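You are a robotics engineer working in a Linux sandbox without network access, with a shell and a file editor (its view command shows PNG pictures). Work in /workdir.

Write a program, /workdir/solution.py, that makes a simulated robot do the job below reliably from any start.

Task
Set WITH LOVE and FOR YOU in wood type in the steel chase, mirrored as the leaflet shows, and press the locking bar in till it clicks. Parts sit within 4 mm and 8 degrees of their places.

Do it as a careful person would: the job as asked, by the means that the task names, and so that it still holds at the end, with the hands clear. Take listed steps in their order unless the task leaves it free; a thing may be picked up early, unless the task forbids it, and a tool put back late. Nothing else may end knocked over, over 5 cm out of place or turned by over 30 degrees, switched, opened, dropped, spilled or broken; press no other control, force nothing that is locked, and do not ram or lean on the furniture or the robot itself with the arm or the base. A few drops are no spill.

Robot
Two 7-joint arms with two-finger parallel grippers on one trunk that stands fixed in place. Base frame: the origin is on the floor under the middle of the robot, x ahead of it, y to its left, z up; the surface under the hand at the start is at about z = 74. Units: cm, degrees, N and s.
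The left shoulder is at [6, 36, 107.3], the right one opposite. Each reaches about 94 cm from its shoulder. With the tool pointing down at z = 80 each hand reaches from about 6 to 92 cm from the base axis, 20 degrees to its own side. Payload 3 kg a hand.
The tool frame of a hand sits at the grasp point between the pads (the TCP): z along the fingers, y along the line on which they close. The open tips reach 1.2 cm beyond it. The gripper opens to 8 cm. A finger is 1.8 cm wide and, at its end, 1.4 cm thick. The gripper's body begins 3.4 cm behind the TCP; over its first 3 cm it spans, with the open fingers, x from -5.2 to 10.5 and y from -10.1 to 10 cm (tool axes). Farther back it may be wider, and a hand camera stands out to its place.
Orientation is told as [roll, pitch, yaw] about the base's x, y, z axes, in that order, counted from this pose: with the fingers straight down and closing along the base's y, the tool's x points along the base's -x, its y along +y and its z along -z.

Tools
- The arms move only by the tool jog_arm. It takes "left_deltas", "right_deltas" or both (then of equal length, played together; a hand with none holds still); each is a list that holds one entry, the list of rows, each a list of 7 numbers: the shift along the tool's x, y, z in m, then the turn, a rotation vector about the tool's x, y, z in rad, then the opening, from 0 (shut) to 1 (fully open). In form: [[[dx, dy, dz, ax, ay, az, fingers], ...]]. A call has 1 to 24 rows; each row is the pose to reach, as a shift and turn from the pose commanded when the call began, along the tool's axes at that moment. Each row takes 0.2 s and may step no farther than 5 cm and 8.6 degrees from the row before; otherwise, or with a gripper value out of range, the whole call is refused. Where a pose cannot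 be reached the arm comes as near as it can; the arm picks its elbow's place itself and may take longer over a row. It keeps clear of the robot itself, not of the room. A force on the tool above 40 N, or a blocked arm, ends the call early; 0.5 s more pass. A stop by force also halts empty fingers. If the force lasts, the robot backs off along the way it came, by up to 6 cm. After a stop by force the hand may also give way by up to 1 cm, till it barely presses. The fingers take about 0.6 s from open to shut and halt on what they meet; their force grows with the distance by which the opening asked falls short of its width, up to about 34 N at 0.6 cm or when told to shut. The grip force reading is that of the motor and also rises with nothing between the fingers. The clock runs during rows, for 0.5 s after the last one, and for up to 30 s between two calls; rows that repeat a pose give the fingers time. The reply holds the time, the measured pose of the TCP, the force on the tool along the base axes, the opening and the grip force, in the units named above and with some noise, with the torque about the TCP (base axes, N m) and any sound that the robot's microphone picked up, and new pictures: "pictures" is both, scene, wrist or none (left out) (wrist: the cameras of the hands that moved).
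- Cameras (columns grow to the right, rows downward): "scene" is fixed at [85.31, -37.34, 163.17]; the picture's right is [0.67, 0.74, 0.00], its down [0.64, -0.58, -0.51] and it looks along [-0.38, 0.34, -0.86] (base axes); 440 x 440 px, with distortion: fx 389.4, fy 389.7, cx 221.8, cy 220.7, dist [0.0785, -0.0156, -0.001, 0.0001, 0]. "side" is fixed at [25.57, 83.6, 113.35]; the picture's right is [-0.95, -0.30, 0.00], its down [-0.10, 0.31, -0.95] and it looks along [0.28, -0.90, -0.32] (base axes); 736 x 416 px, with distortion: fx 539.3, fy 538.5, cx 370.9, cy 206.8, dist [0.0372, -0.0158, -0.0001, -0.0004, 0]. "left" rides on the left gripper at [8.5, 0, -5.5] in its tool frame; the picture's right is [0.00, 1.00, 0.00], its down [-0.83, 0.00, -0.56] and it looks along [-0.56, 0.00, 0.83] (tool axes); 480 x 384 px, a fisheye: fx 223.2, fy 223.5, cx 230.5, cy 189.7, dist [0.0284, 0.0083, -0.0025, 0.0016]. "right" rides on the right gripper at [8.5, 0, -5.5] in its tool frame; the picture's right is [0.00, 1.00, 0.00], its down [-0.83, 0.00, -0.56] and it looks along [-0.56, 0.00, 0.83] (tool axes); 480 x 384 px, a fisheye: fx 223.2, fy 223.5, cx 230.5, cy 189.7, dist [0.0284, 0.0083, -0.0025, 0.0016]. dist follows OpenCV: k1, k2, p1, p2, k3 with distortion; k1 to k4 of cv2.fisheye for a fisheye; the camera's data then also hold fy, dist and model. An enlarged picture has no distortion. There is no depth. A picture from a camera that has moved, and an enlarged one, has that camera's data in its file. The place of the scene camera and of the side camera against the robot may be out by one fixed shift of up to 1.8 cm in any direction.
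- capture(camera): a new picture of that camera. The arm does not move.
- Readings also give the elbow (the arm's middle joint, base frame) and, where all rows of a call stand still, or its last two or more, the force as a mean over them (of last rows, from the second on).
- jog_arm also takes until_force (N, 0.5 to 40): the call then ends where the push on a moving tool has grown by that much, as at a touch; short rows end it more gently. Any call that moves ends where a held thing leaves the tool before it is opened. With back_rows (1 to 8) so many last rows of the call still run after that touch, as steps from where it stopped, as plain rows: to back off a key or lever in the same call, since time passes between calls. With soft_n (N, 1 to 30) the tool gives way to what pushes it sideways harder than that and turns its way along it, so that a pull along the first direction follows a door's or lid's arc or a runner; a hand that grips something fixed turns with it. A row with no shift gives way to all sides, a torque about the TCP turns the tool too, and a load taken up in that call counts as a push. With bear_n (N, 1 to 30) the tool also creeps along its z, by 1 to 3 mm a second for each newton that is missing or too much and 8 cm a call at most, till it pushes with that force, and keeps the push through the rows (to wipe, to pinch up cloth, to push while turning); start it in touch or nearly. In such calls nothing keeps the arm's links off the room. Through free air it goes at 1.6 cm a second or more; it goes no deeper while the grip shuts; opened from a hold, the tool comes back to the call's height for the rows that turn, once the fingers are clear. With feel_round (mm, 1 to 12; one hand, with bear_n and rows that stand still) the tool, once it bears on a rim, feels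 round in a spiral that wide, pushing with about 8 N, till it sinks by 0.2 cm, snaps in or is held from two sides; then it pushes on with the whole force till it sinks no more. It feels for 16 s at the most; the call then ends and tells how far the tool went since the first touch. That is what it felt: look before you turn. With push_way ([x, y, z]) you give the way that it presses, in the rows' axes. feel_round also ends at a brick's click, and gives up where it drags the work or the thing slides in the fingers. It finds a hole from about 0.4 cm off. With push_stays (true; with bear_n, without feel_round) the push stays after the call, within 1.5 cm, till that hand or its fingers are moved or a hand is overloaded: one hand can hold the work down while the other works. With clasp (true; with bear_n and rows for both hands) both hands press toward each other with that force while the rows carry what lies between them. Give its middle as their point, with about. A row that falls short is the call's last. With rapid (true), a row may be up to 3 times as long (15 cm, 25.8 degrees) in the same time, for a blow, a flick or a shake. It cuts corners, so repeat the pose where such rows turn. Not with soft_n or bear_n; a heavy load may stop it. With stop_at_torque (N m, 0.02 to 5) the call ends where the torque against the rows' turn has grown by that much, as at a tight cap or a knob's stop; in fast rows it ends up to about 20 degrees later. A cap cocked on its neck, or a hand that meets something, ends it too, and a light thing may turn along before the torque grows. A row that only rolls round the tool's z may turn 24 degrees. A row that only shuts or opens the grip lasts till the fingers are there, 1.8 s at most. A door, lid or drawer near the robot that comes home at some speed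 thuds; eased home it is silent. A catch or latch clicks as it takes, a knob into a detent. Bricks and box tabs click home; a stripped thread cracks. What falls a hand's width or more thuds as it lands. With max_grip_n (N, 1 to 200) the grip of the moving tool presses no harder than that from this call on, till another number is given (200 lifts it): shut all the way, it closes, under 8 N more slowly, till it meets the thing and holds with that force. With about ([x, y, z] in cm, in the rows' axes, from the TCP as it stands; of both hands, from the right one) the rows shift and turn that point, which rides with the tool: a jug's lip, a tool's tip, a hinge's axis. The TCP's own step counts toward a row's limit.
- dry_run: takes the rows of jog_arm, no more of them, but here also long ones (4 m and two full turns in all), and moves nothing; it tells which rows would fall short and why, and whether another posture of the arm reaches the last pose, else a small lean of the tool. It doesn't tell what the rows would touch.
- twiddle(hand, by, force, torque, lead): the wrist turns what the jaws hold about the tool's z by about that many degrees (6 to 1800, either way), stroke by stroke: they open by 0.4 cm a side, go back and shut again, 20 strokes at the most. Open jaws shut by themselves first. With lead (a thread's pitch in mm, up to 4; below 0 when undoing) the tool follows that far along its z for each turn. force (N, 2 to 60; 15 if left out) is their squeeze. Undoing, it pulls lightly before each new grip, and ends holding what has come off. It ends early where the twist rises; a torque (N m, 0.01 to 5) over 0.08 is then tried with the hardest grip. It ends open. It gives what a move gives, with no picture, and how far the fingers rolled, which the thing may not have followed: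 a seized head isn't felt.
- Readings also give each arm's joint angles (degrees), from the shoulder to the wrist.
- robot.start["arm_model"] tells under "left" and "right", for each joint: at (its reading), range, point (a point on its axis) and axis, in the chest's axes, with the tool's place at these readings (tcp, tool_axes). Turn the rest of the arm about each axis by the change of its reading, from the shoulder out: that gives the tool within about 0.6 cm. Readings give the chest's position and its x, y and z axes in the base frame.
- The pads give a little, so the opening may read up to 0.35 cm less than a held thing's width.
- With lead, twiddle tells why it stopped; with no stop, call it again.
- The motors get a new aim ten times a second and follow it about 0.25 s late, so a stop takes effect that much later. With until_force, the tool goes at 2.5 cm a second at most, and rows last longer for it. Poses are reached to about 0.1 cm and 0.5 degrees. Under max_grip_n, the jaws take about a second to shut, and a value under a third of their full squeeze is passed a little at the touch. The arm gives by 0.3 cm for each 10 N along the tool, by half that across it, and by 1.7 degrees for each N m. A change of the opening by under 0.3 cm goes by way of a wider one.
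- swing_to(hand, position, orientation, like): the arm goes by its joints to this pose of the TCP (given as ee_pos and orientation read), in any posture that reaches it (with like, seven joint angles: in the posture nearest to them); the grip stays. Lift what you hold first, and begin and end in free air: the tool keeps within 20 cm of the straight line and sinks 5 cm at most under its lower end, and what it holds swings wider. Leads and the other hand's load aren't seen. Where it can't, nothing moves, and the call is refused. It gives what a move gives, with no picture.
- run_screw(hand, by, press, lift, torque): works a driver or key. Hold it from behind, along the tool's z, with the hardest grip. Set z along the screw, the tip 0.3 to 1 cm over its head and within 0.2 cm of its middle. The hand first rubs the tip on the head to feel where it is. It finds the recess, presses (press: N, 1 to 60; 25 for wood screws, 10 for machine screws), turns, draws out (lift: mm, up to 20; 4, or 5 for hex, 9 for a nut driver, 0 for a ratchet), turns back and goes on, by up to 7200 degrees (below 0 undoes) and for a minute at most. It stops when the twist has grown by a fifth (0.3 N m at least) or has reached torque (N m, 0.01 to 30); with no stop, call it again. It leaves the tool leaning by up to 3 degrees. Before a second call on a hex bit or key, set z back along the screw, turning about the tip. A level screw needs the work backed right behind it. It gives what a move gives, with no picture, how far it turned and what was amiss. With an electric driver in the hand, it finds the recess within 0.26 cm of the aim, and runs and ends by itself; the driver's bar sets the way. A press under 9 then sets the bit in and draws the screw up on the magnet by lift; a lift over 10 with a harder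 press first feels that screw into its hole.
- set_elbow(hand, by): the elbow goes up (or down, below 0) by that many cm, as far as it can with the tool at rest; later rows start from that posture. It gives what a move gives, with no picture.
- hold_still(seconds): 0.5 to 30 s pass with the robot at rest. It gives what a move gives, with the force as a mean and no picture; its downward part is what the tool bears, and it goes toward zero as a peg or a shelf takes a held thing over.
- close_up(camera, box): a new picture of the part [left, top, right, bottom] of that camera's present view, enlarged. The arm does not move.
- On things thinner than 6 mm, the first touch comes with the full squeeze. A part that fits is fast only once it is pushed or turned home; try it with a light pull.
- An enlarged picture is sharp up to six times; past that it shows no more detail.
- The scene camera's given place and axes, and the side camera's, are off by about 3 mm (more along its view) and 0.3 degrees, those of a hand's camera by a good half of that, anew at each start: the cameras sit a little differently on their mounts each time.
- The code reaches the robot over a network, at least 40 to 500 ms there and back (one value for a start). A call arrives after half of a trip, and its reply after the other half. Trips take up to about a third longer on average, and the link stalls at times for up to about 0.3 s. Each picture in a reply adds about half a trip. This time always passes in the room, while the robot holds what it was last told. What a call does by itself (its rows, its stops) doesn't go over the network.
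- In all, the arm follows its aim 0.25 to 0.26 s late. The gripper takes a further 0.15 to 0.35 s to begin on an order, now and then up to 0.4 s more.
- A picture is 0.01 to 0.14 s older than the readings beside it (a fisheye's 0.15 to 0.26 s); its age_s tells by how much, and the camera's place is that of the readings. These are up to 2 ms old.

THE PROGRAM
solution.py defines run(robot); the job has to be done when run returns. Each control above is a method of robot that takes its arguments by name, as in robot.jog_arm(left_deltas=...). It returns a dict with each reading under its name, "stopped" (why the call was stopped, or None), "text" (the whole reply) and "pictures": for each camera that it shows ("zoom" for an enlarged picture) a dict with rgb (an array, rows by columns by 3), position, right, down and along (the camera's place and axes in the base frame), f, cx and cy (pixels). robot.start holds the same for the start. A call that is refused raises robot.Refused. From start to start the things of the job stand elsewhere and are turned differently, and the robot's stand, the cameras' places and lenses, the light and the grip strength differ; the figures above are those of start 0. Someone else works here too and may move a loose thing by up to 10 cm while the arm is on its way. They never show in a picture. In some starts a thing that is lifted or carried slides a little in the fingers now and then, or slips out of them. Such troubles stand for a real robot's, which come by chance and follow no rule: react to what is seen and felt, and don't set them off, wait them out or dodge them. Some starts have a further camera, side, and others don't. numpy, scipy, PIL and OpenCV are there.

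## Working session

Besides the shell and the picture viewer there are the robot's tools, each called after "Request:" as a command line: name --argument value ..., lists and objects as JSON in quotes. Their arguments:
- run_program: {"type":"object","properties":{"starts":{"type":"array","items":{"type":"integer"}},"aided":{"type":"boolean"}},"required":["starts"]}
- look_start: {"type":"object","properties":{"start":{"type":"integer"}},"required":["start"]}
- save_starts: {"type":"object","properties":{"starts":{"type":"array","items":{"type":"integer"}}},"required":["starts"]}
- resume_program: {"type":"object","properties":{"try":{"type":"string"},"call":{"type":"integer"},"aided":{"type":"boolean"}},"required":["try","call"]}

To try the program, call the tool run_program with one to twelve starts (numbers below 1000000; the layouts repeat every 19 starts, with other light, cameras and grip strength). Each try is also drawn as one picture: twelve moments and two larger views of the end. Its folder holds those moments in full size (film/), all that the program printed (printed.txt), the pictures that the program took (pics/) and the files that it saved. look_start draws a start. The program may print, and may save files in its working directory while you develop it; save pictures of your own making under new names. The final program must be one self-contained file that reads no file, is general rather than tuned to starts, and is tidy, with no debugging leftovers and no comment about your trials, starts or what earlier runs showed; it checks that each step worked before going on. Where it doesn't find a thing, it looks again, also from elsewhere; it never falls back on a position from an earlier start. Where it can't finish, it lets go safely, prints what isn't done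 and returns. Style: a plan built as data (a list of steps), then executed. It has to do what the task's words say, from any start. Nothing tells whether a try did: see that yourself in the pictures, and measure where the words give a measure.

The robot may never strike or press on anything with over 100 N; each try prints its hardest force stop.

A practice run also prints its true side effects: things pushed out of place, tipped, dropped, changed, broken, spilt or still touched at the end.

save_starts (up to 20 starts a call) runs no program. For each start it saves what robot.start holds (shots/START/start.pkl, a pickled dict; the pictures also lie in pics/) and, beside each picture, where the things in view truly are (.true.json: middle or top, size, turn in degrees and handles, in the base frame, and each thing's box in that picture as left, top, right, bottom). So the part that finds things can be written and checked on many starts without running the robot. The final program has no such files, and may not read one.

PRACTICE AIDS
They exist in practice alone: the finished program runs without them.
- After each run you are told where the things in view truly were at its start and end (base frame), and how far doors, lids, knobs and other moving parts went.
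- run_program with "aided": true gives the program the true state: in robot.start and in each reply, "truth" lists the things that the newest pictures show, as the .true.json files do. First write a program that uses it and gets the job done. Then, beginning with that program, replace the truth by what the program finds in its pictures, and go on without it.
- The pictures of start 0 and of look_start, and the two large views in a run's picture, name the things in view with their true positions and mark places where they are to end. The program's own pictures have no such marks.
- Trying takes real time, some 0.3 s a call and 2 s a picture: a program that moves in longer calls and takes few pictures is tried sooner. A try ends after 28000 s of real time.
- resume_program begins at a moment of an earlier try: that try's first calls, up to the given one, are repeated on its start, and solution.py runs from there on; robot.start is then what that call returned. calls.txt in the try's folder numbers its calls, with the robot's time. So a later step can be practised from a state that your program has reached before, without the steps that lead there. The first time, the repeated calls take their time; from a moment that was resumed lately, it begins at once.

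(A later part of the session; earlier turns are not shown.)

Request:
run_program --starts '[48,113,200,201,202,203,204,205]'

```text
start 48: the program ran to its end; ended at 3467 s after 2349 calls; force stops 0; side effects: none; picture: runs/022_start48/film.png
truly, at the start (base frame, cm): spacing bar middle [44.5, -2.2, 75.5], turned 93.0 degrees; letter w block middle [33.3, 15.6, 75.2], turned -57.0 degrees; letter i block middle [59.2, -33.6, 75.2], turned -99.0 degrees; letter t block middle [67.3, -26.7, 75.2], turned 7.0 degrees; letter h block middle [57.2, 35.9, 75.2], turned 2.0 degrees; space block middle [32.5, 8.7, 75.0], turned 172.0 degrees; letter l block middle [47.8, -23.5, 76.1], turned 161.0 degrees; letter o block middle [55.3, 13.8, 76.1], turned -18.0 degrees; letter v block middle [36.6, -34.7, 75.2], turned -5.0 degrees; letter e block middle [40.0, 26.1, 76.1], turned -24.0 degrees; heart block middle [33.4, -22.2, 75.2], turned 149.0 degrees; letter f block middle [66.7, -4.5, 75.3], turned 89.0 degrees; letter o block middle [32.6, 28.3, 75.1], turned -165.0 degrees; letter r block middle [65.0, 30.0, 75.0], turned -175.0 degrees; space block middle [61.6, 2.0, 75.9], turned 157.0 degrees; letter y block middle [35.5, 36.4, 75.2], turned 14.0 degrees
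truly, at the end (base frame, cm): spacing bar middle [52.4, 0.5, 75.8], turned 90.0 degrees; letter w block middle [55.1, -7.2, 76.4], turned -90.0 degrees; letter i block middle [55.3, -4.9, 76.4], turned -90.0 degrees; letter t block middle [55.4, -3.3, 76.4], turned -90.0 degrees; letter h block middle [54.7, -1.2, 76.4], turned -91.0 degrees; space block middle [50.2, 0.3, 76.2], turned 90.0 degrees; letter l block middle [55.7, 2.4, 76.4], turned -89.0 degrees; letter o block middle [55.9, 0.8, 78.6], turned -95.0 degrees; letter v block middle [54.7, 6.7, 76.4], turned -90.0 degrees; letter e block middle [54.7, 8.8, 76.4], turned -90.0 degrees; heart block middle [50.2, -7.7, 76.4], turned -90.0 degrees; letter f block middle [50.2, -5.7, 76.4], turned -90.0 degrees; letter o block middle [50.2, -3.6, 76.4], turned -90.0 degrees; letter r block middle [50.2, -1.4, 76.4], turned -90.0 degrees; space block middle [54.9, 0.7, 76.2], turned -89.0 degrees; letter y block middle [50.3, 2.1, 76.4], turned -90.0 degrees
Trouble: the L was dropped for a test.
Trouble: the fingers met something on the way to the O.
Trouble: the O was dropped for a test.
Trouble: no O was found.
Trouble: the V is not where it was.
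Trouble: no L was found.
Trouble: no L was found.
Trouble: the Y is not where it was.
Trouble: no L was found.
Trouble: the V is not where it was.
Not in place: L, O, U, heart, locking bar.

start 113: the program ran to its end; ended at 2643 s after 2029 calls; force stops 0; side effects: none; picture: runs/022_start113/film.png
truly, at the start (base frame, cm): spacing bar middle [49.5, 15.9, 75.5], turned -6.0 degrees; letter w block middle [48.8, 26.1, 76.1], turned -92.0 degrees; letter i block middle [38.7, -14.9, 76.1], turned 164.0 degrees; letter t block middle [65.2, -12.4, 75.2], turned -119.0 degrees; letter h block middle [51.4, 37.0, 75.2], turned -16.0 degrees; space block middle [31.8, -2.3, 75.0], turned 119.0 degrees; letter l block middle [49.7, -28.3, 76.1], turned -31.0 degrees; letter o block middle [31.6, 26.8, 75.2], turned 162.0 degrees; letter v block middle [48.5, -35.9, 75.2], turned 85.0 degrees; letter e block middle [33.4, 21.4, 75.2], turned -27.0 degrees; heart block middle [47.1, -23.2, 76.1], turned -106.0 degrees; letter f block middle [62.6, -35.5, 75.2], turned -60.0 degrees; letter o block middle [65.9, 16.6, 75.2], turned -96.0 degrees; letter r block middle [66.4, 25.3, 75.2], turned 34.0 degrees; space block middle [36.8, -30.2, 75.9], turned -143.0 degrees; letter y block middle [33.5, 15.4, 75.2], turned -110.0 degrees
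truly, at the end (base frame, cm): spacing bar middle [52.4, 0.5, 75.8], turned 90.0 degrees; letter w block middle [56.0, -7.1, 76.4], turned -87.0 degrees; letter i block middle [55.2, -4.9, 76.4], turned -87.0 degrees; letter t block middle [55.1, -3.2, 76.4], turned -90.0 degrees; letter h block middle [55.0, -1.1, 76.4], turned -90.0 degrees; space block middle [55.0, 0.7, 76.2], turned 90.0 degrees; letter l block middle [55.2, 2.4, 76.4], turned -90.0 degrees; letter o block middle [50.2, -3.6, 76.4], turned 90.0 degrees; letter v block middle [55.2, 6.7, 76.4], turned -90.0 degrees; letter e block middle [54.6, 8.7, 76.4], turned -90.0 degrees; heart block middle [50.3, 8.7, 76.4], turned -90.0 degrees; letter f block middle [50.3, -5.6, 76.4], turned -90.0 degrees; letter o block middle [50.3, 4.2, 76.4], turned -90.0 degrees; letter r block middle [50.2, -1.4, 76.4], turned -90.0 degrees; space block middle [50.3, 0.3, 76.2], turned -90.0 degrees; letter y block middle [50.3, 2.1, 76.4], turned -90.0 degrees
Trouble: the W has slid in the fingers.
Trouble: the space was dropped for a test.
Trouble: the fingers met something on the way to the space.
Trouble: the V slipped out of the fingers.
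Trouble: the locking bar was dropped for a test.
Trouble: a block has come out of its place.
Trouble: no W was found.
Trouble: a block has come out of its place.
Trouble: no W was found.
Trouble: no W was found.
Trouble: no W was found.
Not in place: W, I, T, H, space, L, O, V, E, heart, F, O, R, space, Y, O, U, heart, locking bar.

start 200: the program ran to its end; ended at 2745 s after 1811 calls; force stops 0; side effects: none; picture: runs/022_start200/film.png
truly, at the start (base frame, cm): spacing bar middle [44.5, -2.2, 75.5], turned 93.0 degrees; letter w block middle [33.3, 15.6, 75.2], turned -57.0 degrees; letter i block middle [59.2, -33.6, 75.2], turned -99.0 degrees; letter t block middle [67.3, -26.7, 75.2], turned 7.0 degrees; letter h block middle [57.2, 35.9, 75.2], turned 2.0 degrees; space block middle [32.5, 8.7, 75.0], turned 172.0 degrees; letter l block middle [47.8, -23.5, 76.1], turned 161.0 degrees; letter o block middle [55.3, 13.8, 76.1], turned -18.0 degrees; letter v block middle [36.6, -34.7, 75.2], turned -5.0 degrees; letter e block middle [40.0, 26.1, 76.1], turned -24.0 degrees; heart block middle [33.4, -22.2, 75.2], turned 149.0 degrees; letter f block middle [66.7, -4.5, 75.3], turned 89.0 degrees; letter o block middle [32.6, 28.3, 75.1], turned -165.0 degrees; letter r block middle [65.0, 30.0, 75.0], turned -175.0 degrees; space block middle [61.6, 2.0, 75.9], turned 157.0 degrees; letter y block middle [35.5, 36.4, 75.2], turned 14.0 degrees
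truly, at the end (base frame, cm): spacing bar middle [52.3, 0.6, 75.8], turned 90.0 degrees; letter w block middle [54.4, -7.2, 76.4], turned -90.0 degrees; letter i block middle [54.4, -4.9, 76.4], turned -90.0 degrees; letter t block middle [54.4, -3.3, 76.4], turned -90.0 degrees; letter h block middle [54.4, -1.2, 76.4], turned -90.0 degrees; space block middle [50.2, 0.3, 76.2], turned -90.0 degrees; letter l block middle [54.4, 2.3, 76.4], turned -90.0 degrees; letter o block middle [54.4, 4.3, 76.4], turned -90.0 degrees; letter v block middle [54.4, 6.6, 76.4], turned -90.0 degrees; letter e block middle [54.4, 8.7, 76.4], turned -90.0 degrees; heart block middle [50.2, -7.7, 76.4], turned -90.0 degrees; letter f block middle [50.2, -5.7, 76.4], turned -90.0 degrees; letter o block middle [50.2, 4.2, 76.4], turned 90.0 degrees; letter r block middle [50.2, -1.4, 76.4], turned -90.0 degrees; space block middle [54.4, 0.6, 76.2], turned 90.0 degrees; letter y block middle [50.2, 2.1, 76.4], turned -90.0 degrees
Trouble: the fingers met something on the way to the O.
Trouble: the V was dropped for a test.
Trouble: the R slipped out of the fingers.
Trouble: the Y was dropped for a test.
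Both lines are set and locked.

start 201: the program ran to its end; ended at 1396 s after 1111 calls; force stops 0; side effects: none; picture: runs/022_start201/film.png
truly, at the start (base frame, cm): spacing bar middle [47.9, -4.5, 75.5], turned -89.0 degrees; letter w block middle [37.4, 7.1, 75.2], turned -31.0 degrees; letter i block middle [48.5, -34.0, 76.1], turned 83.0 degrees; letter t block middle [60.3, -38.8, 75.3], turned -176.0 degrees; letter h block middle [49.5, 22.5, 76.1], turned -126.0 degrees; space block middle [40.7, -21.7, 75.9], turned -74.0 degrees; letter l block middle [53.8, -31.4, 76.1], turned -22.0 degrees; letter o block middle [66.1, 20.7, 76.1], turned -127.0 degrees; letter v block middle [70.0, -20.1, 75.2], turned 15.0 degrees; letter e block middle [37.9, -1.7, 75.2], turned 22.0 degrees; heart block middle [67.1, 6.8, 76.1], turned -162.0 degrees; letter f block middle [67.7, -29.0, 76.1], turned 147.0 degrees; letter o block middle [41.3, 30.6, 75.2], turned -105.0 degrees; letter r block middle [51.8, 31.1, 75.2], turned -159.0 degrees; space block middle [37.8, -26.6, 75.0], turned -143.0 degrees; letter y block middle [72.3, 23.8, 75.2], turned -121.0 degrees
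truly, at the end (base frame, cm): spacing bar middle [57.3, -4.6, 75.8], turned -90.0 degrees; letter w block middle [59.3, -12.2, 76.4], turned -90.0 degrees; letter i block middle [59.3, -10.0, 76.4], turned 90.0 degrees; letter t block middle [59.3, -8.3, 76.4], turned -90.0 degrees; letter h block middle [59.3, -6.2, 76.4], turned -90.0 degrees; space block middle [55.2, -4.8, 76.2], turned 90.0 degrees; letter l block middle [59.3, -2.7, 76.4], turned -90.0 degrees; letter o block middle [55.2, -8.7, 76.4], turned -90.0 degrees; letter v block middle [59.3, 1.6, 76.4], turned -90.0 degrees; letter e block middle [59.3, 3.8, 76.4], turned -90.0 degrees; heart block middle [55.1, -12.8, 76.4], turned -90.0 degrees; letter f block middle [55.2, -10.8, 76.4], turned -90.0 degrees; letter o block middle [55.2, -0.9, 76.4], turned -90.0 degrees; letter r block middle [55.1, -6.5, 76.4], turned -90.0 degrees; space block middle [59.3, -4.4, 76.2], turned -90.0 degrees; letter y block middle [55.1, -3.0, 76.4], turned -90.0 degrees
Trouble: the spacing bar was dropped for a test.
Trouble: the L was dropped for a test.
Both lines are set and locked.

start 202: the program ran to its end; ended at 3021 s after 2385 calls; force stops 0; side effects: none; picture: runs/022_start202/film.png
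truly, at the start (base frame, cm): spacing bar middle [47.7, 7.5, 75.5], turned 101.0 degrees; letter w block middle [58.7, 37.2, 75.2], turned -151.0 degrees; letter i block middle [37.3, 2.3, 75.2], turned -56.0 degrees; letter t block middle [50.3, -15.6, 76.1], turned 133.0 degrees; letter h block middle [71.4, 26.2, 75.1], turned 6.0 degrees; space block middle [35.9, -2.0, 75.0], turned 0.0 degrees; letter l block middle [67.6, -17.3, 76.1], turned 135.0 degrees; letter o block middle [70.4, 8.3, 75.2], turned 179.0 degrees; letter v block middle [64.1, -24.4, 76.1], turned 50.0 degrees; letter e block middle [70.7, 4.4, 75.2], turned 80.0 degrees; heart block middle [62.8, -36.8, 75.2], turned 31.0 degrees; letter f block middle [70.6, -5.4, 74.9], turned 46.0 degrees; letter o block middle [37.8, 13.8, 75.2], turned -179.0 degrees; letter r block middle [36.8, 21.7, 75.2], turned 162.0 degrees; space block middle [70.4, -11.7, 75.0], turned 51.0 degrees; letter y block middle [40.9, 26.4, 76.1], turned 35.0 degrees
truly, at the end (base frame, cm): spacing bar middle [57.2, 0.6, 75.8], turned 90.0 degrees; letter w block middle [59.3, -7.1, 76.4], turned -90.0 degrees; letter i block middle [59.3, -4.9, 76.4], turned 90.0 degrees; letter t block middle [59.3, -3.2, 76.4], turned -90.0 degrees; letter h block middle [59.3, -1.1, 76.4], turned -90.0 degrees; space block middle [59.3, 0.7, 76.2], turned 90.0 degrees; letter l block middle [59.3, 2.4, 76.4], turned -90.0 degrees; letter o block middle [55.1, 4.2, 76.4], turned -90.0 degrees; letter v block middle [59.3, 6.7, 76.4], turned -90.0 degrees; letter e block middle [59.3, 8.8, 76.4], turned -90.0 degrees; heart block middle [55.1, -7.7, 76.4], turned -90.0 degrees; letter f block middle [55.1, -5.7, 76.4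], turned -90.0 degrees; letter o block middle [55.2, -3.6, 76.4], turned -90.0 degrees; letter r block middle [55.1, -1.5, 76.4], turned -90.0 degrees; space block middle [55.2, 0.3, 76.2], turned -90.0 degrees; letter y block middle [55.1, 2.0, 76.4], turned -90.0 degrees
Trouble: the spacing bar is not where it was.
Trouble: the T has slid in the fingers.
Trouble: the R slipped out of the fingers.
Trouble: the fingers met something on the way to the U.
Trouble: the fingers met something on the way to the H.
Trouble: the L was dropped for a test.
Trouble: the heart has slid in the fingers.
Trouble: the Y was dropped for a test.
Trouble: the U has slid in the fingers.
Both lines are set and locked.

start 203: the program ran to its end; ended at 1924 s after 1335 calls; force stops 0; side effects: none; picture: runs/022_start203/film.png
truly, at the start (base frame, cm): spacing bar middle [47.9, -4.5, 75.5], turned -89.0 degrees; letter w block middle [45.4, 21.7, 76.1], turned -136.0 degrees; letter i block middle [61.8, -28.5, 76.1], turned 14.0 degrees; letter t block middle [58.3, -33.2, 76.1], turned 106.0 degrees; letter h block middle [38.0, 27.5, 75.2], turned -147.0 degrees; space block middle [41.6, -40.0, 75.0], turned -36.0 degrees; letter l block middle [70.0, -34.0, 75.2], turned 14.0 degrees; letter o block middle [70.5, 0.5, 75.2], turned 41.0 degrees; letter v block middle [53.3, -21.0, 76.1], turned -24.0 degrees; letter e block middle [50.1, 30.1, 75.2], turned 55.0 degrees; heart block middle [48.6, -17.5, 76.1], turned 77.0 degrees; letter f block middle [45.3, -22.3, 76.1], turned -123.0 degrees; letter o block middle [61.4, 12.3, 76.1], turned -84.0 degrees; letter r block middle [70.9, 22.5, 75.2], turned 122.0 degrees; space block middle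 [36.1, -33.6, 75.0], turned -76.0 degrees; letter y block middle [37.8, 14.3, 75.2], turned -172.0 degrees
truly, at the end (base frame, cm): spacing bar middle [57.2, -4.6, 75.8], turned -90.0 degrees; letter w block middle [59.2, -12.2, 76.4], turned -90.0 degrees; letter i block middle [59.2, -9.9, 76.4], turned 90.0 degrees; letter t block middle [59.3, -8.3, 76.4], turned -90.0 degrees; letter h block middle [59.3, -6.2, 76.4], turned -90.0 degrees; space block middle [55.1, -4.7, 76.2], turned 89.0 degrees; letter l block middle [59.3, -2.7, 76.4], turned -90.0 degrees; letter o block middle [55.1, -0.8, 76.4], turned -91.0 degrees; letter v block middle [59.3, 1.6, 76.4], turned -90.0 degrees; letter e block middle [59.3, 3.8, 76.4], turned -90.0 degrees; heart block middle [55.2, 3.7, 76.4], turned -90.0 degrees; letter f block middle [55.1, -10.8, 76.4], turned -90.0 degrees; letter o block middle [59.3, -0.6, 76.4], turned -90.0 degrees; letter r block middle [55.1, -6.4, 76.4], turned -91.0 degrees; space block middle [59.3, -4.4, 76.2], turned -90.0 degrees; letter y block middle [55.1, -2.9, 76.4], turned -91.0 degrees
Trouble: the space was dropped for a test.
Trouble: the F was dropped for a test.
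Trouble: the F slipped out of the fingers.
Both lines are set and locked.

start 204: the program ran to its end; ended at 1599 s after 1330 calls; force stops 0; side effects: none; picture: runs/022_start204/film.png
truly, at the start (base frame, cm): spacing bar middle [42.9, 0.5, 75.5], turned -89.0 degrees; letter w block middle [33.2, 19.4, 75.2], turned -5.0 degrees; letter i block middle [61.9, 5.7, 76.1], turned 109.0 degrees; letter t block middle [56.4, -37.1, 75.2], turned 158.0 degrees; letter h block middle [47.4, 34.3, 75.1], turned -119.0 degrees; space block middle [38.4, -34.0, 75.0], turned -25.0 degrees; letter l block middle [44.0, -28.7, 76.1], turned 39.0 degrees; letter o block middle [66.3, 26.7, 75.2], turned 153.0 degrees; letter v block middle [69.3, -25.4, 75.2], turned 175.0 degrees; letter e block middle [66.4, -9.4, 75.3], turned -106.0 degrees; heart block middle [32.8, -9.1, 75.2], turned 20.0 degrees; letter f block middle [31.6, 7.7, 75.2], turned 12.0 degrees; letter o block middle [31.5, 0.5, 75.2], turned 108.0 degrees; letter r block middle [36.1, 27.4, 76.1], turned -120.0 degrees; space block middle [39.3, -12.8, 75.9], turned -96.0 degrees; letter y block middle [55.3, 15.2, 76.1], turned -2.0 degrees
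truly, at the end (base frame, cm): spacing bar middle [52.4, 0.5, 75.8], turned -90.0 degrees; letter w block middle [54.4, -7.2, 76.4], turned -90.0 degrees; letter i block middle [54.4, -4.9, 76.4], turned -90.0 degrees; letter t block middle [54.4, -3.2, 76.4], turned -90.0 degrees; letter h block middle [54.4, -1.1, 76.4], turned -90.0 degrees; space block middle [50.3, 0.3, 76.2], turned 89.0 degrees; letter l block middle [54.4, 2.3, 76.4], turned -90.0 degrees; letter o block middle [54.4, 4.4, 76.4], turned 90.0 degrees; letter v block middle [54.4, 6.7, 76.4], turned -90.0 degrees; letter e block middle [54.5, 8.9, 76.4], turned -90.0 degrees; heart block middle [50.1, -7.7, 76.4], turned -90.0 degrees; letter f block middle [50.1, -5.7, 76.4], turned -90.0 degrees; letter o block middle [50.2, 4.2, 76.4], turned 90.0 degrees; letter r block middle [50.3, -1.5, 76.4], turned -90.0 degrees; space block middle [54.4, 0.7, 76.2], turned -90.0 degrees; letter y block middle [50.2, 2.1, 76.4], turned -91.0 degrees
Trouble: the L was dropped for a test.
Trouble: the R was dropped for a test.
Trouble: the space has slid in the fingers.
Both lines are set and locked.

start 205: the program ran to its end; ended at 1813 s after 1420 calls; force stops 0; side effects: none; picture: runs/022_start205/film.png
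truly, at the start (base frame, cm): spacing bar middle [41.9, -11.2, 75.5], turned -89.0 degrees; letter w block middle [60.1, 22.1, 76.1], turned -45.0 degrees; letter i block middle [64.9, -16.5, 74.6], turned -49.0 degrees; letter t block middle [55.6, -38.3, 75.0], turned 104.0 degrees; letter h block middle [43.4, 23.3, 76.1], turned -24.0 degrees; space block middle [39.2, -26.5, 75.9], turned 125.0 degrees; letter l block middle [45.4, -40.9, 75.2], turned 9.0 degrees; letter o block middle [65.4, 12.3, 75.2], turned -118.0 degrees; letter v block middle [31.6, -18.8, 75.2], turned -65.0 degrees; letter e block middle [44.9, 12.6, 76.1], turned 8.0 degrees; heart block middle [36.3, -39.8, 75.2], turned -140.0 degrees; letter f block middle [74.5, -30.5, 75.2], turned 78.0 degrees; letter o block middle [39.7, 31.7, 75.2], turned -90.0 degrees; letter r block middle [54.3, 11.5, 76.1], turned 68.0 degrees; space block middle [39.2, -32.7, 75.9], turned 59.0 degrees; letter y block middle [44.3, 31.3, 75.2], turned -171.0 degrees
truly, at the end (base frame, cm): spacing bar middle [52.3, -4.4, 75.8], turned -90.0 degrees; letter w block middle [54.5, -12.2, 76.4], turned -90.0 degrees; letter i block middle [54.4, -9.8, 76.4], turned -90.0 degrees; letter t block middle [54.4, -8.2, 76.4], turned -90.0 degrees; letter h block middle [54.4, -6.1, 76.4], turned -90.0 degrees; space block middle [54.4, -4.3, 76.2], turned 90.0 degrees; letter l block middle [54.4, -2.6, 76.4], turned -90.0 degrees; letter o block middle [50.1, -8.6, 76.4], turned 90.0 degrees; letter v block middle [54.4, 1.7, 76.4], turned -90.0 degrees; letter e block middle [54.4, 3.8, 76.4], turned -90.0 degrees; heart block middle [50.2, 3.8, 76.4], turned -90.0 degrees; letter f block middle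 [50.2, -10.6, 76.4], turned -90.0 degrees; letter o block middle [50.2, -0.7, 76.4], turned 90.0 degrees; letter r block middle [50.2, -6.4, 76.4], turned -90.0 degrees; space block middle [50.3, -4.6, 76.2], turned 90.0 degrees; letter y block middle [50.3, -2.9, 76.4], turned -90.0 degrees
Trouble: the heart was dropped for a test.
Trouble: the O was dropped for a test.
Trouble: the U slipped out of the fingers.
Both lines are set and locked.
```

```bash
cd /workdir; grep -n '!!\|TEST DROP\|==== STEP' runs/022_start113/log.txt | tail -25 | cut -c1-160; awk '/TEST DROP/{c++} c>=2' runs/022_start113/log.txt | cut -c1-260 | head -70
```

```text
282:[ 855 1147.0] ==== STEP 9 E [1.34 8.31]
295:[ 882 1185.6] ==== STEP 10 heart [-3.08 -8.21]
308:[ 908 1222.4] ==== STEP 11 F [-3.08 -6.18]
321:[ 938 1265.6] ==== STEP 12 O [-3.08 -4.1 ]
345:[1004 1360.8] ==== STEP 13 R [-3.08 -1.93]
372:[1071 1451.3] ==== STEP 14 space [-3.08 -0.15]
385:[1099 1486.3] ==== STEP 15 Y [-3.08  1.63]
398:[1127 1521.3] ==== STEP 16 O [-3.08  3.8 ]
411:[1152 1554.1] ==== STEP 17 U [-3.08  6.03]
433:[1209 1631.5] ==== STEP 18 heart [-3.08  8.21]
446:[1237 1672.3] ==== STEP 19 locking bar [3.4 0. ]
454:[1285 1725.8] TEST DROP (-0.13713226363361503, -1.1750521192023244, 4.5)
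455:[1287 1728.2] !! the locking bar was dropped for a test
475:[1366 1809.7] ==== STEP 19 locking bar [3.4 0. ]
478:[1395 1836.5] !! a block has come out of its place
489:[1478 1925.2] ==== STEP 1 W [ 1.34 -7.66]
492:[1501 1956.6] !! no W was found
507:[1600 2078.2] ==== STEP 19 locking bar [3.4 0. ]
510:[1629 2107.1] !! a block has come out of its place
528:[1729 2221.8] ==== STEP 1 W [ 1.34 -7.66]
534:[1766 2280.4] !! no W was found
553:[1860 2395.9] ==== STEP 1 W [ 1.34 -7.66]
559:[1896 2452.4] !! no W was found
578:[1990 2568.2] ==== STEP 1 W [ 1.34 -7.66]
584:[2027 2627.8] !! no W was found
[1285 1725.8] TEST DROP (-0.13713226363361503, -1.1750521192023244, 4.5)
[1287 1728.2] !! the locking bar was dropped for a test
[1287 1728.2] > clear_hands
[1287 1728.2] > measure_chase
[1321 1763.8]  chase fit 10 [53.3   0.5  76.12] -0.06 0.019
[1321 1763.8] chase [53.3   0.5  76.12] -0.03962741132176718 [(array([-0.08,  0.  , -0.16]), array([-0.04,  0.04, -0.1 ])), (array([ 0.02, -0.03,  0.13]), array([ 0.04, -0.17, -0.03]))]
[1321 1763.8] > inspect
[1346 1780.9] inspect sp 0.00,0.00 0; W -0.03,-0.08 0; I 0.03,-0.03 0; T 0.02,-0.03 0; H -0.01,0.00 0; sp -0.47,-0.00 0; L -0.01,0.01 -0; O -0.02,-0.01 0; V -0.01,-0.02 -0; E -0.02,-0.01 -0; he 0.01,-0.04 0; F 0.02,-0.03 -0; O 0.02,-0.04 0; R -0.01,0.01 0; sp 
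[1346 1780.9] > survey
[1366 1809.7] mat [-3.99  0.02 -1.65] [14.03 30.98  0.45] table [13.25 -0.12 -0.  ] [36.75 51.88 50.  ]
[1366 1809.7]      V@[55.2   6.7  76.28] tilt0 yaw-90.0
[1366 1809.7]      E@[54.64  8.76 76.28] tilt0 yaw-90.1
[1366 1809.7]      heart@[50.21 -7.64 76.28] tilt0 yaw-90.0
[1366 1809.7]      F@[50.31 -5.63 76.28] tilt0 yaw-90.4
[1366 1809.7]      O@[50.3  -3.56 76.28] tilt0 yaw90.2
[1366 1809.7]      R@[50.19 -1.4  76.28] tilt0 yaw-89.8
[1366 1809.7]      space@[50.29  0.26 76.22] tilt0 yaw90.0
[1366 1809.7]      Y@[50.32  2.12 76.28] tilt0 yaw-90.2
[1366 1809.7]      O@[50.28  4.26 76.28] tilt0 yaw-90.4
[1366 1809.7]      U@[50.18  6.45 76.28] tilt0 yaw-90.0
[1366 1809.7]      heart@[50.33  8.77 76.28] tilt0 yaw-89.6
[1366 1809.7] ==== STEP 19 locking bar [3.4 0. ]
[1366 1809.7] > inspect
[1395 1836.5] inspect sp 0.00,0.00 0; W GONE; I -0.01,0.03 0; T -0.01,0.02 -0; H 0.02,-0.03 0; sp 0.00,0.01 0; L 0.01,-0.01 -0; O 0.02,0.02 0; V 0.01,0.02 0; E 0.02,0.02 -0; he -0.01,0.03 -0; F -0.01,0.03 0; O -0.03,0.01 0; R 0.01,0.00 -0; sp 0.00,-0.08 0; Y 0
[1395 1836.5] !! a block has come out of its place
[1395 1836.5] > clear_hands
[1395 1836.5] > measure_chase
[1430 1877.2]  chase fit 10 [53.3   0.5  76.12] -0.1 0.024
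[1430 1877.2] chase [53.3   0.5  76.12] -0.03962741132176718 [(array([-0.08,  0.  , -0.16]), array([-0.04,  0.04, -0.1 ])), (array([ 0.02, -0.03,  0.13]), array([ 0.04, -0.17, -0.03]))]
[1430 1877.2] > inspect
[1454 1893.5] inspect sp 0.00,0.00 0; I -0.00,-0.00 0; T 0.02,0.00 0; H -0.00,0.03 0; sp 0.00,0.04 -0; L 0.00,0.02 -0; O 0.01,-0.04 -0; V -0.02,-0.02 0; E -0.03,-0.03 0; he 0.01,0.00 0; F -0.00,-0.00 0; O 0.01,0.01 0; R -0.00,0.01 -0; sp -0.01,-0.05 0; Y -0.01
[1454 1893.5] > look_into_place W
[1457 1898.3] = False [0.34, 0.58, 0.21, 0.57, 0.21, 0.67]
[1457 1898.3] > survey
[1478 1925.2] mat [-3.99  0.02 -1.65] [14.03 30.98  0.45] table [13.25 -0.12 -0.  ] [36.75 51.88 50.  ]
[1478 1925.2] ==== STEP 1 W [ 1.34 -7.66]
[1478 1925.2] > survey
[1501 1956.6] mat [-3.99  0.02 -1.65] [14.03 30.98  0.45] table [13.25 -0.12 -0.  ] [36.75 51.88 50.  ]
[1501 1956.6] !! no W was found
[1501 1956.6] > clear_hands
[1501 1956.6] > measure_chase
[1539 2012.0]  chase fit 10 [53.3   0.48 76.12] -0.07 0.013
[1539 2012.0] chase [53.3   0.5  76.12] -0.03962741132176718 [(array([-0.08,  0.  , -0.16]), array([-0.04,  0.04, -0.1 ])), (array([ 0.02, -0.03,  0.13]), array([ 0.04, -0.17, -0.03]))]
[1539 2012.0] > inspect
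[1563 2028.4] inspect sp 0.00,0.00 0; I 0.00,0.02 0; T -0.01,0.00 0; H 0.02,-0.03 0; sp 0.04,0.00 -0; L 0.02,-0.02 -0; O 0.01,-0.00 -0; V 0.05,-0.02 -0; E 0.04,-0.02 -0; he -0.01,0.00 -0; F 0.00,0.01 0; O -0.00,0.00 0; R 0.02,-0.02 -0; sp 0.02,-0.02 -0; Y 0.02
[1563 2028.4] > look_into_place W
[1566 2033.5] = False [0.39, 0.58, 0.21, 0.58, 0.21, 0.68]
[1566 2033.5] > survey
[1588 2060.8]  > study Y@[55.56 -7.17 76.61] tilt21 yaw-177.7 rivT(1),Y(1),Y(1),V(1),V(1)
[1600 2078.2]  = [W@[55.96 -6.88 76.28] tilt0 yaw-86.0] mf 0.15
[1600 2078.2] mat [-3.99  0.02 -1.65] [14.03 30.98  0.45] table [13.25 -0.12 -0.  ] [36.75 51.88 50.  ]
[1600 2078.2]      locking bar@[56.4  -0.68 78.04] tilt0 yaw89.7
[1600 2078.2]      W@[55.96 -6.88 76.28] tilt0 yaw-86.0
[1600 2078.2] ==== STEP 19 locking bar [3.4 0. ]
[1600 2078.2] > inspect
[1629 2107.1] inspect sp 0.00,0.00 0; I -0.02,-0.02 0; T -0.00,0.01 -0; H 0.06,0.05 0; sp -0.03,0.01 -0; L 0.01,0.01 -0; O -0.03,0.03 0; V -0.03,0.04 -0; E -0.04,0.03 -0; he -0.01,0.00 -0; F -0.01,0.01 -0; O -0.01,0.01 -0; R -0.00,0.00 -0; sp -0.02,0.00 0; Y -
[1629 2107.1] !! a block has come out of its place
[1629 2107.1] > clear_hands
[1629 2107.1] > measure_chase
[1665 2152.1]  chase fit 10 [54.53  0.48 76.12] -0.22 0.022
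[1665 2152.1] chase [54.53  0.48 76.12] -0.21755024038570914 [(array([-0.08,  0.  , -0.16]), array([-0.04,  0.04, -0.1 ])), (array([ 0.02, -0.03,  0.13]), array([ 0.04, -0.17, -0.03]))]
[1665 2152.1] > inspect
[1692 2174.9] inspect sp 0.00,0.00 0; I -1.17,0.05 -0; T -1.19,0.03 0; H -1.28,-0.03 0; sp -1.26,0.01 0; L GONE; O -1.21,0.01 0; V -1.23,-0.00 0; E -1.23,0.00 0; he -1.18,0.02 0; F -1.18,0.01 0; O -1.19,0.02 -0; R -1.22,0.01 0; sp -1.21,0.01 -0; Y -1.24,0.01 0
[1692 2174.9] > look_into_place W
[1695 2178.7] = False [0.21, 0.27, 0.43, 0.63, 0.46, 0.29]
[1695 2178.7] > look_into_place space
[1695 2178.7] = False [0.21, 0.27, 0.43, 0.63, 0.46, 0.29]
[1695 2178.7] > look_into_place V
[1695 2178.7] = False [0.21, 0.27, 0.43, 0.63, 0.46, 0.29]
[1695 2178.7] > survey
```

View /workdir/runs/022_start113/film.png

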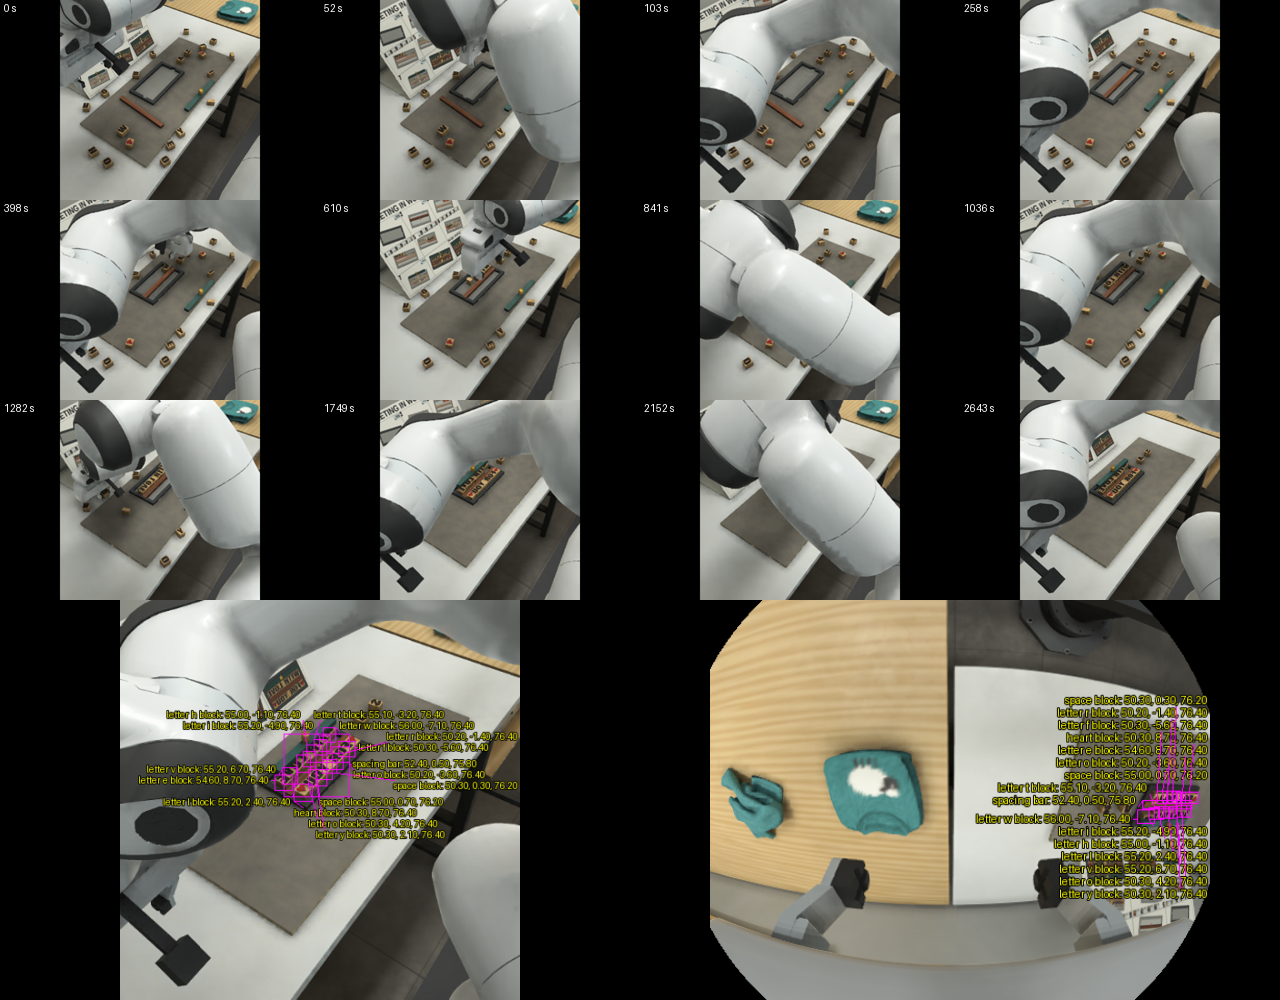

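```bash
cd /workdir && grep -n '!!\|TEST DROP\|==== STEP' runs/022_start48/log.txt | tail -42 | cut -c1-160; awk '/TEST DROP/{c++} c>=2' runs/022_start48/log.txt | grep -v '\] mat \|chase \[' | cut -c1-230 | head -90
```

```text
42:[ 169  249.1] ==== STEP 0 spacing bar [-0.94  0.  ]
55:[ 205  298.5] ==== STEP 1 W [ 1.34 -7.66]
68:[ 236  341.6] ==== STEP 2 I [ 1.34 -5.38]
81:[ 267  384.0] ==== STEP 3 T [ 1.34 -3.7 ]
94:[ 299  427.5] ==== STEP 4 H [ 1.34 -1.58]
107:[ 329  470.3] ==== STEP 5 space [1.34 0.25]
120:[ 355  507.1] ==== STEP 6 L [1.34 1.93]
126:[ 375  535.3] TEST DROP (np.float64(0.8349618670766374), -0.03463972531867032, 4.5)
127:[ 377  537.7] !! the L was dropped for a test
147:[ 462  652.0] ==== STEP 7 O [1.34 4.  ]
153:[ 472  670.1] !! the fingers met something on the way to the O
166:[ 559  782.8] ==== STEP 7 O [1.34 4.  ]
174:[ 582  816.5] TEST DROP (np.float64(0.44372066417367856), -2.412470766047656, 4.5)
175:[ 584  819.0] !! the O was dropped for a test
188:[ 669  926.9] ==== STEP 7 O [1.34 4.  ]
201:[ 700  972.7] ==== STEP 8 V [1.34 6.23]
214:[ 733 1022.6] ==== STEP 9 E [1.34 8.31]
227:[ 763 1064.7] ==== STEP 10 heart [-3.08 -8.21]
240:[ 793 1107.2] ==== STEP 11 F [-3.08 -6.18]
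292:[ 948 1343.4] ==== STEP 12 O [-3.08 -4.1 ]
332:[1064 1508.4] ==== STEP 13 R [-3.08 -1.93]
369:[1169 1660.0] ==== STEP 14 space [-3.08 -0.15]
382:[1196 1695.5] ==== STEP 15 Y [-3.08  1.63]
395:[1225 1736.7] ==== STEP 16 O [-3.08  3.8 ]
417:[1313 1867.5] !! no O was found
439:[1434 2020.0] ==== STEP 6 L [1.34 1.93]
451:[1481 2110.8] !! the V is not where it was
469:[1597 2253.6] ==== STEP 6 L [1.34 1.93]
478:[1656 2357.2] !! no L was found
496:[1770 2515.6] ==== STEP 6 L [1.34 1.93]
505:[1828 2625.5] !! no L was found
523:[1945 2792.9] ==== STEP 6 L [1.34 1.93]
535:[1992 2899.2] !! the Y is not where it was
553:[2108 3048.4] ==== STEP 6 L [1.34 1.93]
562:[2167 3158.8] !! no L was found
580:[2282 3323.8] ==== STEP 6 L [1.34 1.93]
596:[2348 3463.5] !! the V is not where it was
[ 582  816.5] TEST DROP (np.float64(0.44372066417367856), -2.412470766047656, 4.5)
[ 584  819.0] !! the O was dropped for a test
[ 584  819.0] > clear_hands
[ 584  819.0] > measure_chase
[ 618  854.5]  chase fit 10 [53.34  0.54 76.11] -0.03 0.021
[ 618  854.5] > inspect
[ 629  865.7] inspect sp 0.00,0.00 0; W 0.01,0.02 -0; I 0.01,0.03 0; T 0.01,0.03 0; H 0.03,-0.03 0; sp -0.27,0.03 -0; L -0.12,-0.01 1 mf [0.03, 0.04, 0.03, 0.17, 0.49, 0.45, 0.03, 0.03, 0.04, 0.05, 0.3, 0.44, 0.37, 0.03, 0.02, 0.0
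[ 629  865.7] > look_into_place O
[ 632  868.7] = False [0.37, 0.39, 0.4, 0.42, 0.39, 0.37]
[ 632  868.7] > survey
[ 653  895.1]  > study slab@[ 29.33 -49.7   75.41] [1.5 1.5 1.4] x[1. 0. 0.]
[ 669  926.9]  = [] mf 0.37
[ 669  926.9] ==== STEP 7 O [1.34 4.  ]
[ 672  934.4] > pick left O@[47.92 22.82 75.97] tilt0 yaw-115.4 take [47.94 22.87 77.51] yaw-115.4 lean-0.1 roll-0.0 open4.1 leave [54.67  4.6  77.81] yaw-90.0 lean-0.0 roll0.0
[ 673  938.5]  > confirm left O@[47.92 22.82 75.97] tilt0 yaw-115.4
[ 679  945.3]    jog {'until_force': 3.0} [48.   22.78 77.56] [   0.    -0.1 -116. ] F [0.1 0.7 0.2] w 4.08 
[ 687  955.1] in hand: moved [ 0.08 -0.01  0.02] [-0.   -0.26 -0.  ] w 2.46 mf 0.06 0.06340326340326341
[ 691  961.1]   jog {'until_force': 3.0} [54.78  4.87 78.92] [  0.1   0.2 -89.9] F [-1.1 -0.2  0.3] w 2.46 
[ 692  962.0]   jog {'until_force': 8} [54.79  4.87 78.95] [  0.1   0.2 -90. ] F [ 0.1 -1.  -0.5] w 2.46 
[ 693  964.6]   jog {'until_force': 3.0} [54.8   4.89 77.8 ] [  0.1   0.2 -90. ] F [-0.3  0.5  0.6] w 2.46 stopped in row 10 (left hand): the force on the tool changed by as much as was asked; the 
[ 694  965.5] wiggle from -0.02 at [ 0.12  0.4  -0.02]
[ 694  965.5] wiggle -> None [ 0.12  0.4  -0.02]
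[ 695  967.2]   jog {'until_force': 8} [54.62  4.53 77.81] [ -0.2   0.3 -90.3] F [0.3 0.2 0.7] w 2.46 
[ 700  972.7] left O O@[54.6   4.55 76.27] tilt0 yaw-90.5 [1.27 4.01 0.16] mf 0.08
[ 700  972.7] ==== STEP 8 V [1.34 6.23]
[ 702  976.7] > pick right V@[ 36.55 -34.65  75.07] tilt0 yaw-5.0 take [ 36.49 -34.65  76.61] yaw-185.0 lean0.0 roll0.0 open4.1 leave [54.67  6.83 77.81] yaw90.0 lean0.0 roll-0.0
[ 704  983.0]  > confirm right V@[ 36.55 -34.65  75.07] tilt0 yaw-5.0
[ 710  991.8]    jog {'until_force': 3.0} [ 36.54 -34.61  76.75] [  0.1   0.  174.3] F [-0.6 -0.5  0.3] w 4.11 
[ 719 1004.2] in hand: moved [-0.02  0.01  0.01] [0.   0.07 0.  ] w 2.45 mf 0.04 0.04346378018318068
[ 724 1010.7]   jog {'until_force': 3.0} [54.7   7.24 79.07] [-0.1  0.  90. ] F [1.  0.3 0.3] w 2.45 
[ 725 1011.6]   jog {'until_force': 8} [54.7   7.24 79.09] [-0.1  0.  90. ] F [-1.1  1.2  0. ] w 2.45 
[ 726 1014.6]   jog {'until_force': 3.0} [54.77  7.22 77.85] [ 0.  0. 90.] F [0.4 0.1 0.1] w 2.45 stopped in row 10 (right hand): the force on the tool changed by as much as was asked; the
[ 727 1015.4] wiggle from -0.01 at [ 0.09  0.45 -0.01]
[ 727 1015.4] wiggle -> None [ 0.09  0.45 -0.01]
[ 728 1017.1]   jog {'until_force': 8} [54.62  6.8  77.86] [ 0.  0. 90.] F [-0.4 -0.8 -1.1] w 2.45 
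[ 733 1022.6] left V V@[54.58  6.74 76.27] tilt0 yaw-89.9 [1.25 6.2  0.16] mf 0.05
[ 733 1022.6] ==== STEP 9 E [1.34 8.31]
[ 735 1027.0] > pick left E@[40.   26.12 75.97] tilt0 yaw-24.1 take [39.81 26.2  77.51] yaw-24.1 lean-0.0 roll-0.0 open4.1 leave [54.67  9.06 77.81] yaw-90.0 lean-0.0 roll0.0
[ 736 1029.7]  > confirm left E@[40.   26.12 75.97] tilt0 yaw-24.1
[ 742 1036.4]    jog {'until_force': 3.0} [39.88 26.2  77.44] [ -0.1   0.1 -23.7] F [ 0.9 -0.1 -0.2] w 4.06 
[ 750 1047.0] in hand: moved [-0.02 -0.01  0.  ] [-0.   -0.17 -0.  ] w 2.43 mf 0.06 0.06008902077151335
[ 754 1052.5]   jog {'until_force': 3.0} [54.66  9.63 78.9 ] [  0.1   0.3 -89.9] F [ 0.1  0.4 -0.4] w 2.43 
[ 755 1054.2]   jog {'until_force': 8} [54.63  9.04 78.9 ] [  0.    0.3 -89.9] F [ 0.  -0.4 -0.9] w 2.43 
[ 756 1057.1]   jog {'until_force': 3.0} [54.71  8.99 77.73] [  0.    0.3 -89.9] F [ 0.6 -0.3  0.4] w 2.43 stopped in row 10 (left hand): the force on the tool changed by as much as was asked; the 
[ 757 1058.0] wiggle from -0.05 at [ 0.04 -0.09 -0.05]
[ 757 1058.0] wiggle -> None [ 0.04 -0.09 -0.05]
[ 758 1059.2]   jog {'until_force': 8} [54.75  9.08 77.75] [  0.    0.  -90.3] F [ 0.4 -0.8 -0.3] w 2.43 
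[ 763 1064.7] left E E@[54.73  8.85 76.27] tilt0 yaw-90.2 [1.4  8.31 0.16] mf 0.03
[ 763 1064.7] ==== STEP 10 heart [-3.08 -8.21]
[ 765 1068.6] > pick right heart@[ 33.43 -22.18  75.07] tilt0 yaw148.6 take [ 33.52 -22.23  76.61] yaw-31.4 lean-0.1 roll-0.0 open4.1 leave [50.24 -7.56 77.81] yaw90.0 lean0.0 roll-0.0
[ 766 1071.4]  > confirm right heart@[ 33.43 -22.18  75.07] tilt0 yaw148.6
[ 772 1078.2]    jog {'until_force': 3.0} [ 33.45 -22.14  76.59] [ -0.1  -0.1 -31.3] F [0.9 0.2 0.6] w 4.04 
[ 780 1090.1] in hand: moved [-0.11  0.01  0.01] [-0.    0.16  0.  ] w 2.47 mf 0.06 0.06114443931702815
[ 784 1095.5]   jog {'until_force': 3.0} [50.14 -7.24 78.96] [ 0.  -0.1 90.1] F [-0.1  0.  -0.1] w 2.47 
[ 785 1096.4]   jog {'until_force': 8} [50.25 -7.26 78.95] [ 0.  -0.1 90.1] F [-1.1  0.  -0.5] w 2.47 
[ 786 1099.0]   jog {'until_force': 3.0} [50.21 -7.22 77.78] [-0.1 -0.5 90. ] F [-1.3  0.6  0.7] w 2.47 stopped in row 10 (right hand): the force on the tool changed by as much as was asked; the
[ 787 1099.9] wiggle from -0.03 at [-0.03  0.54 -0.03]
[ 787 1099.9] wiggle -> None [-0.03  0.54 -0.03]
[ 788 1101.8]   jog {'until_force': 8} [50.21 -7.73 77.91] [ 0.1  0.  90.1] F [ 0.  -0.8  0.3] w 2.47 
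[ 793 1107.2] left heart heart@[50.17 -7.62 76.27] tilt0 yaw-90.0 [-3.15 -8.16  0.16] mf 0.06
[ 793 1107.2] ==== STEP 11 F [-3.08 -6.18]
[ 793 1107.2] > stage F@[66.57 -4.47 75.26] tilt90 yaw89.0 rivE(1),E(1)
[ 794 1107.2]  > pick right F@[66.57 -4.47 75.26] tilt90 yaw89.0 rivE(1),E(1) take [66.57 -4.47 75.76] yaw-1.0 lean0.0 roll0.0 open3.5 leave [ 45.87 -15.36  76.66] yaw-180.0 lean0.0 roll-0.0
[ 795 1111.9]   > confirm right F@[66.57 -4.47 75.26] tilt90 yaw89.0 rivE(1),E(1)
[ 797 1111.9]     dry right hand would fall short: row 8, 9, 10 (row 8: joint 7 at its end (1 is at the shoulder); short by 0.5 cm and 38.0 degrees; another posture of the arm reaches the last pose)
[ 797 1111.9] > stage F@[66.58 -4.49 75.26] tilt90 yaw89.3 rivE(1),E(1)
[ 799 1116.9]    dry left hand would fall short: row 11, 12, 13 (row 11: joint 7 at its end (1 is at the shoulder); short by 1.3 cm and 74.0 degrees; another posture of the arm reaches the last pose)
[ 801 1118.3]    dry left hand would fall short: row 11, 12, 13 (row 11: joint 7 at its end (1 is at the shoulder); short by 1.3 cm and 74.0 degrees; another posture of the arm reaches the last pose)
[ 802 1118.3]    dry left hand would fall short: row 11, 12, 13 (row 11: joint 7 at its end (1 is at the shoulder); short by 1.4 cm and 77.0 degrees; another posture of the arm reaches the last pose)
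[ 803 1118.3]    dry left hand would fall short: row 12, 13, 14 (row 12: joint 7 at its end (1 is at the shoulder); short by 1.0 cm and 74.0 degrees; another posture of the arm reaches the last pose)
[ 804 1118.3]  > pick right F@[66.58 -4.49 75.26] tilt90 yaw89.3 rivE(1),E(1) take [66.18 -4.48 75.95] yaw-180.7 lean30.0 roll-0.0 open3.5 leave [ 46.27 -15.36  76.85] yaw0.0 lean30.0 roll0.0
[ 806 1126.7]   > confirm right F@[66.58 -4.49 75.26] tilt90 yaw89.3 rivE(1),E(1)
[ 812 1133.2]     jog {'until_force': 3.0} [66.11 -4.44 75.91] [  0.1  29.9 179.1] F [-0.8  0.1  0.3] w 3.49 
[ 818 1141.0]  > put_down right [ 45.87 -15.36  76.16] yaw-90.0 lean-0.0 roll90.0
[ 822 1151.3]     jog {'until_force': 2.5} [ 46.33 -15.3   76.9 ] [ 0.1 30.1  0.1] F [ 0.1 -0.4  0.2] w 1.82 stopped in row 12 (right hand): the force on the tool changed by as much as was asked; the
[ 827 1157.7]   > study F@[ 45.91 -15.3   76.17] tilt90 yaw-90.0 rivE(-1),E(-1)
[ 839 1171.0]   = [F@[ 45.94 -15.15  76.16] tilt90 yaw-89.4] mf 0.04
[ 839 1171.0] > stage F@[ 45.94 -15.15  76.16] tilt90 yaw-89.4
[ 840 1171.0]    dry right hand would fall short: row 5 (row 5: joint 7 at its end (1 is at the shoulder); short by 0.1 cm and 47.0 degrees; another posture of the arm reaches the last pose)
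[ 844 1182.3]  > pick right F@[ 45.94 -15.15  76.16] tilt90 yaw-89.4 take [ 45.54 -15.16  76.85] yaw0.6 lean-30.0 roll0.0 open3.5 leave [ 43.75 -19.86  76.68] yaw-180.0 lean50.0 roll0.0
[ 845 1186.6]   > confirm right F@[ 45.94 -15.15  76.16] tilt90 yaw-89.4
[ 851 1193.2]     jog {'until_force': 3.0} [ 45.49 -15.13  76.82] [ -0.1 -30.1   0. ] F [-0.1  0.5 -0.3] w 3.45 
[ 855 1199.1]  > put_down right [ 44.37 -19.86  76.17] yaw90.0 lean-0.0 roll10.0
[ 859 1209.9]     jog {'until_force': 2.5} [ 43.87 -19.91  76.77] [ -0.4  50.1 179.8] F [-0.2  0.6  1. ] w 1.84 stopped in row 12 (right hand): the force on the tool changed by as much as was asked; the
[ 864 1216.3]   > study F@[ 44.4  -19.83  76.26] tilt10 yaw90.1
[ 867 1223.5]      dry right hand would fall short: row 5 (row 5: joint 7 at its end (1 is at the shoulder); short by 0.4 cm and 16.0 degrees; another posture of the arm reaches the last pose)
[ 869 1225.8]      dry right hand would fall short: row 5 (row 5: joint 7 at its end (1 is at the shoulder); short by 0.4 cm and 16.0 degrees; another posture of the arm reaches the last pose)
[ 882 1244.1]   = [F@[ 44.36 -19.76  75.97] tilt0 yaw89.4] mf 0.05
[ 882 1244.1] > stage F@[ 44.36 -19.76  75.97] tilt0 yaw89.4
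[ 885 1253.8]  > pick right F@[ 44.36 -19.76  75.97] tilt0 yaw89.4 take [ 44.36 -19.76  76.47] yaw-0.6 lean-0.0 roll-0.0 open3.5 leave [ 45.87 -21.36  76.47] yaw-40.0 lean-0.0 roll0.0
```

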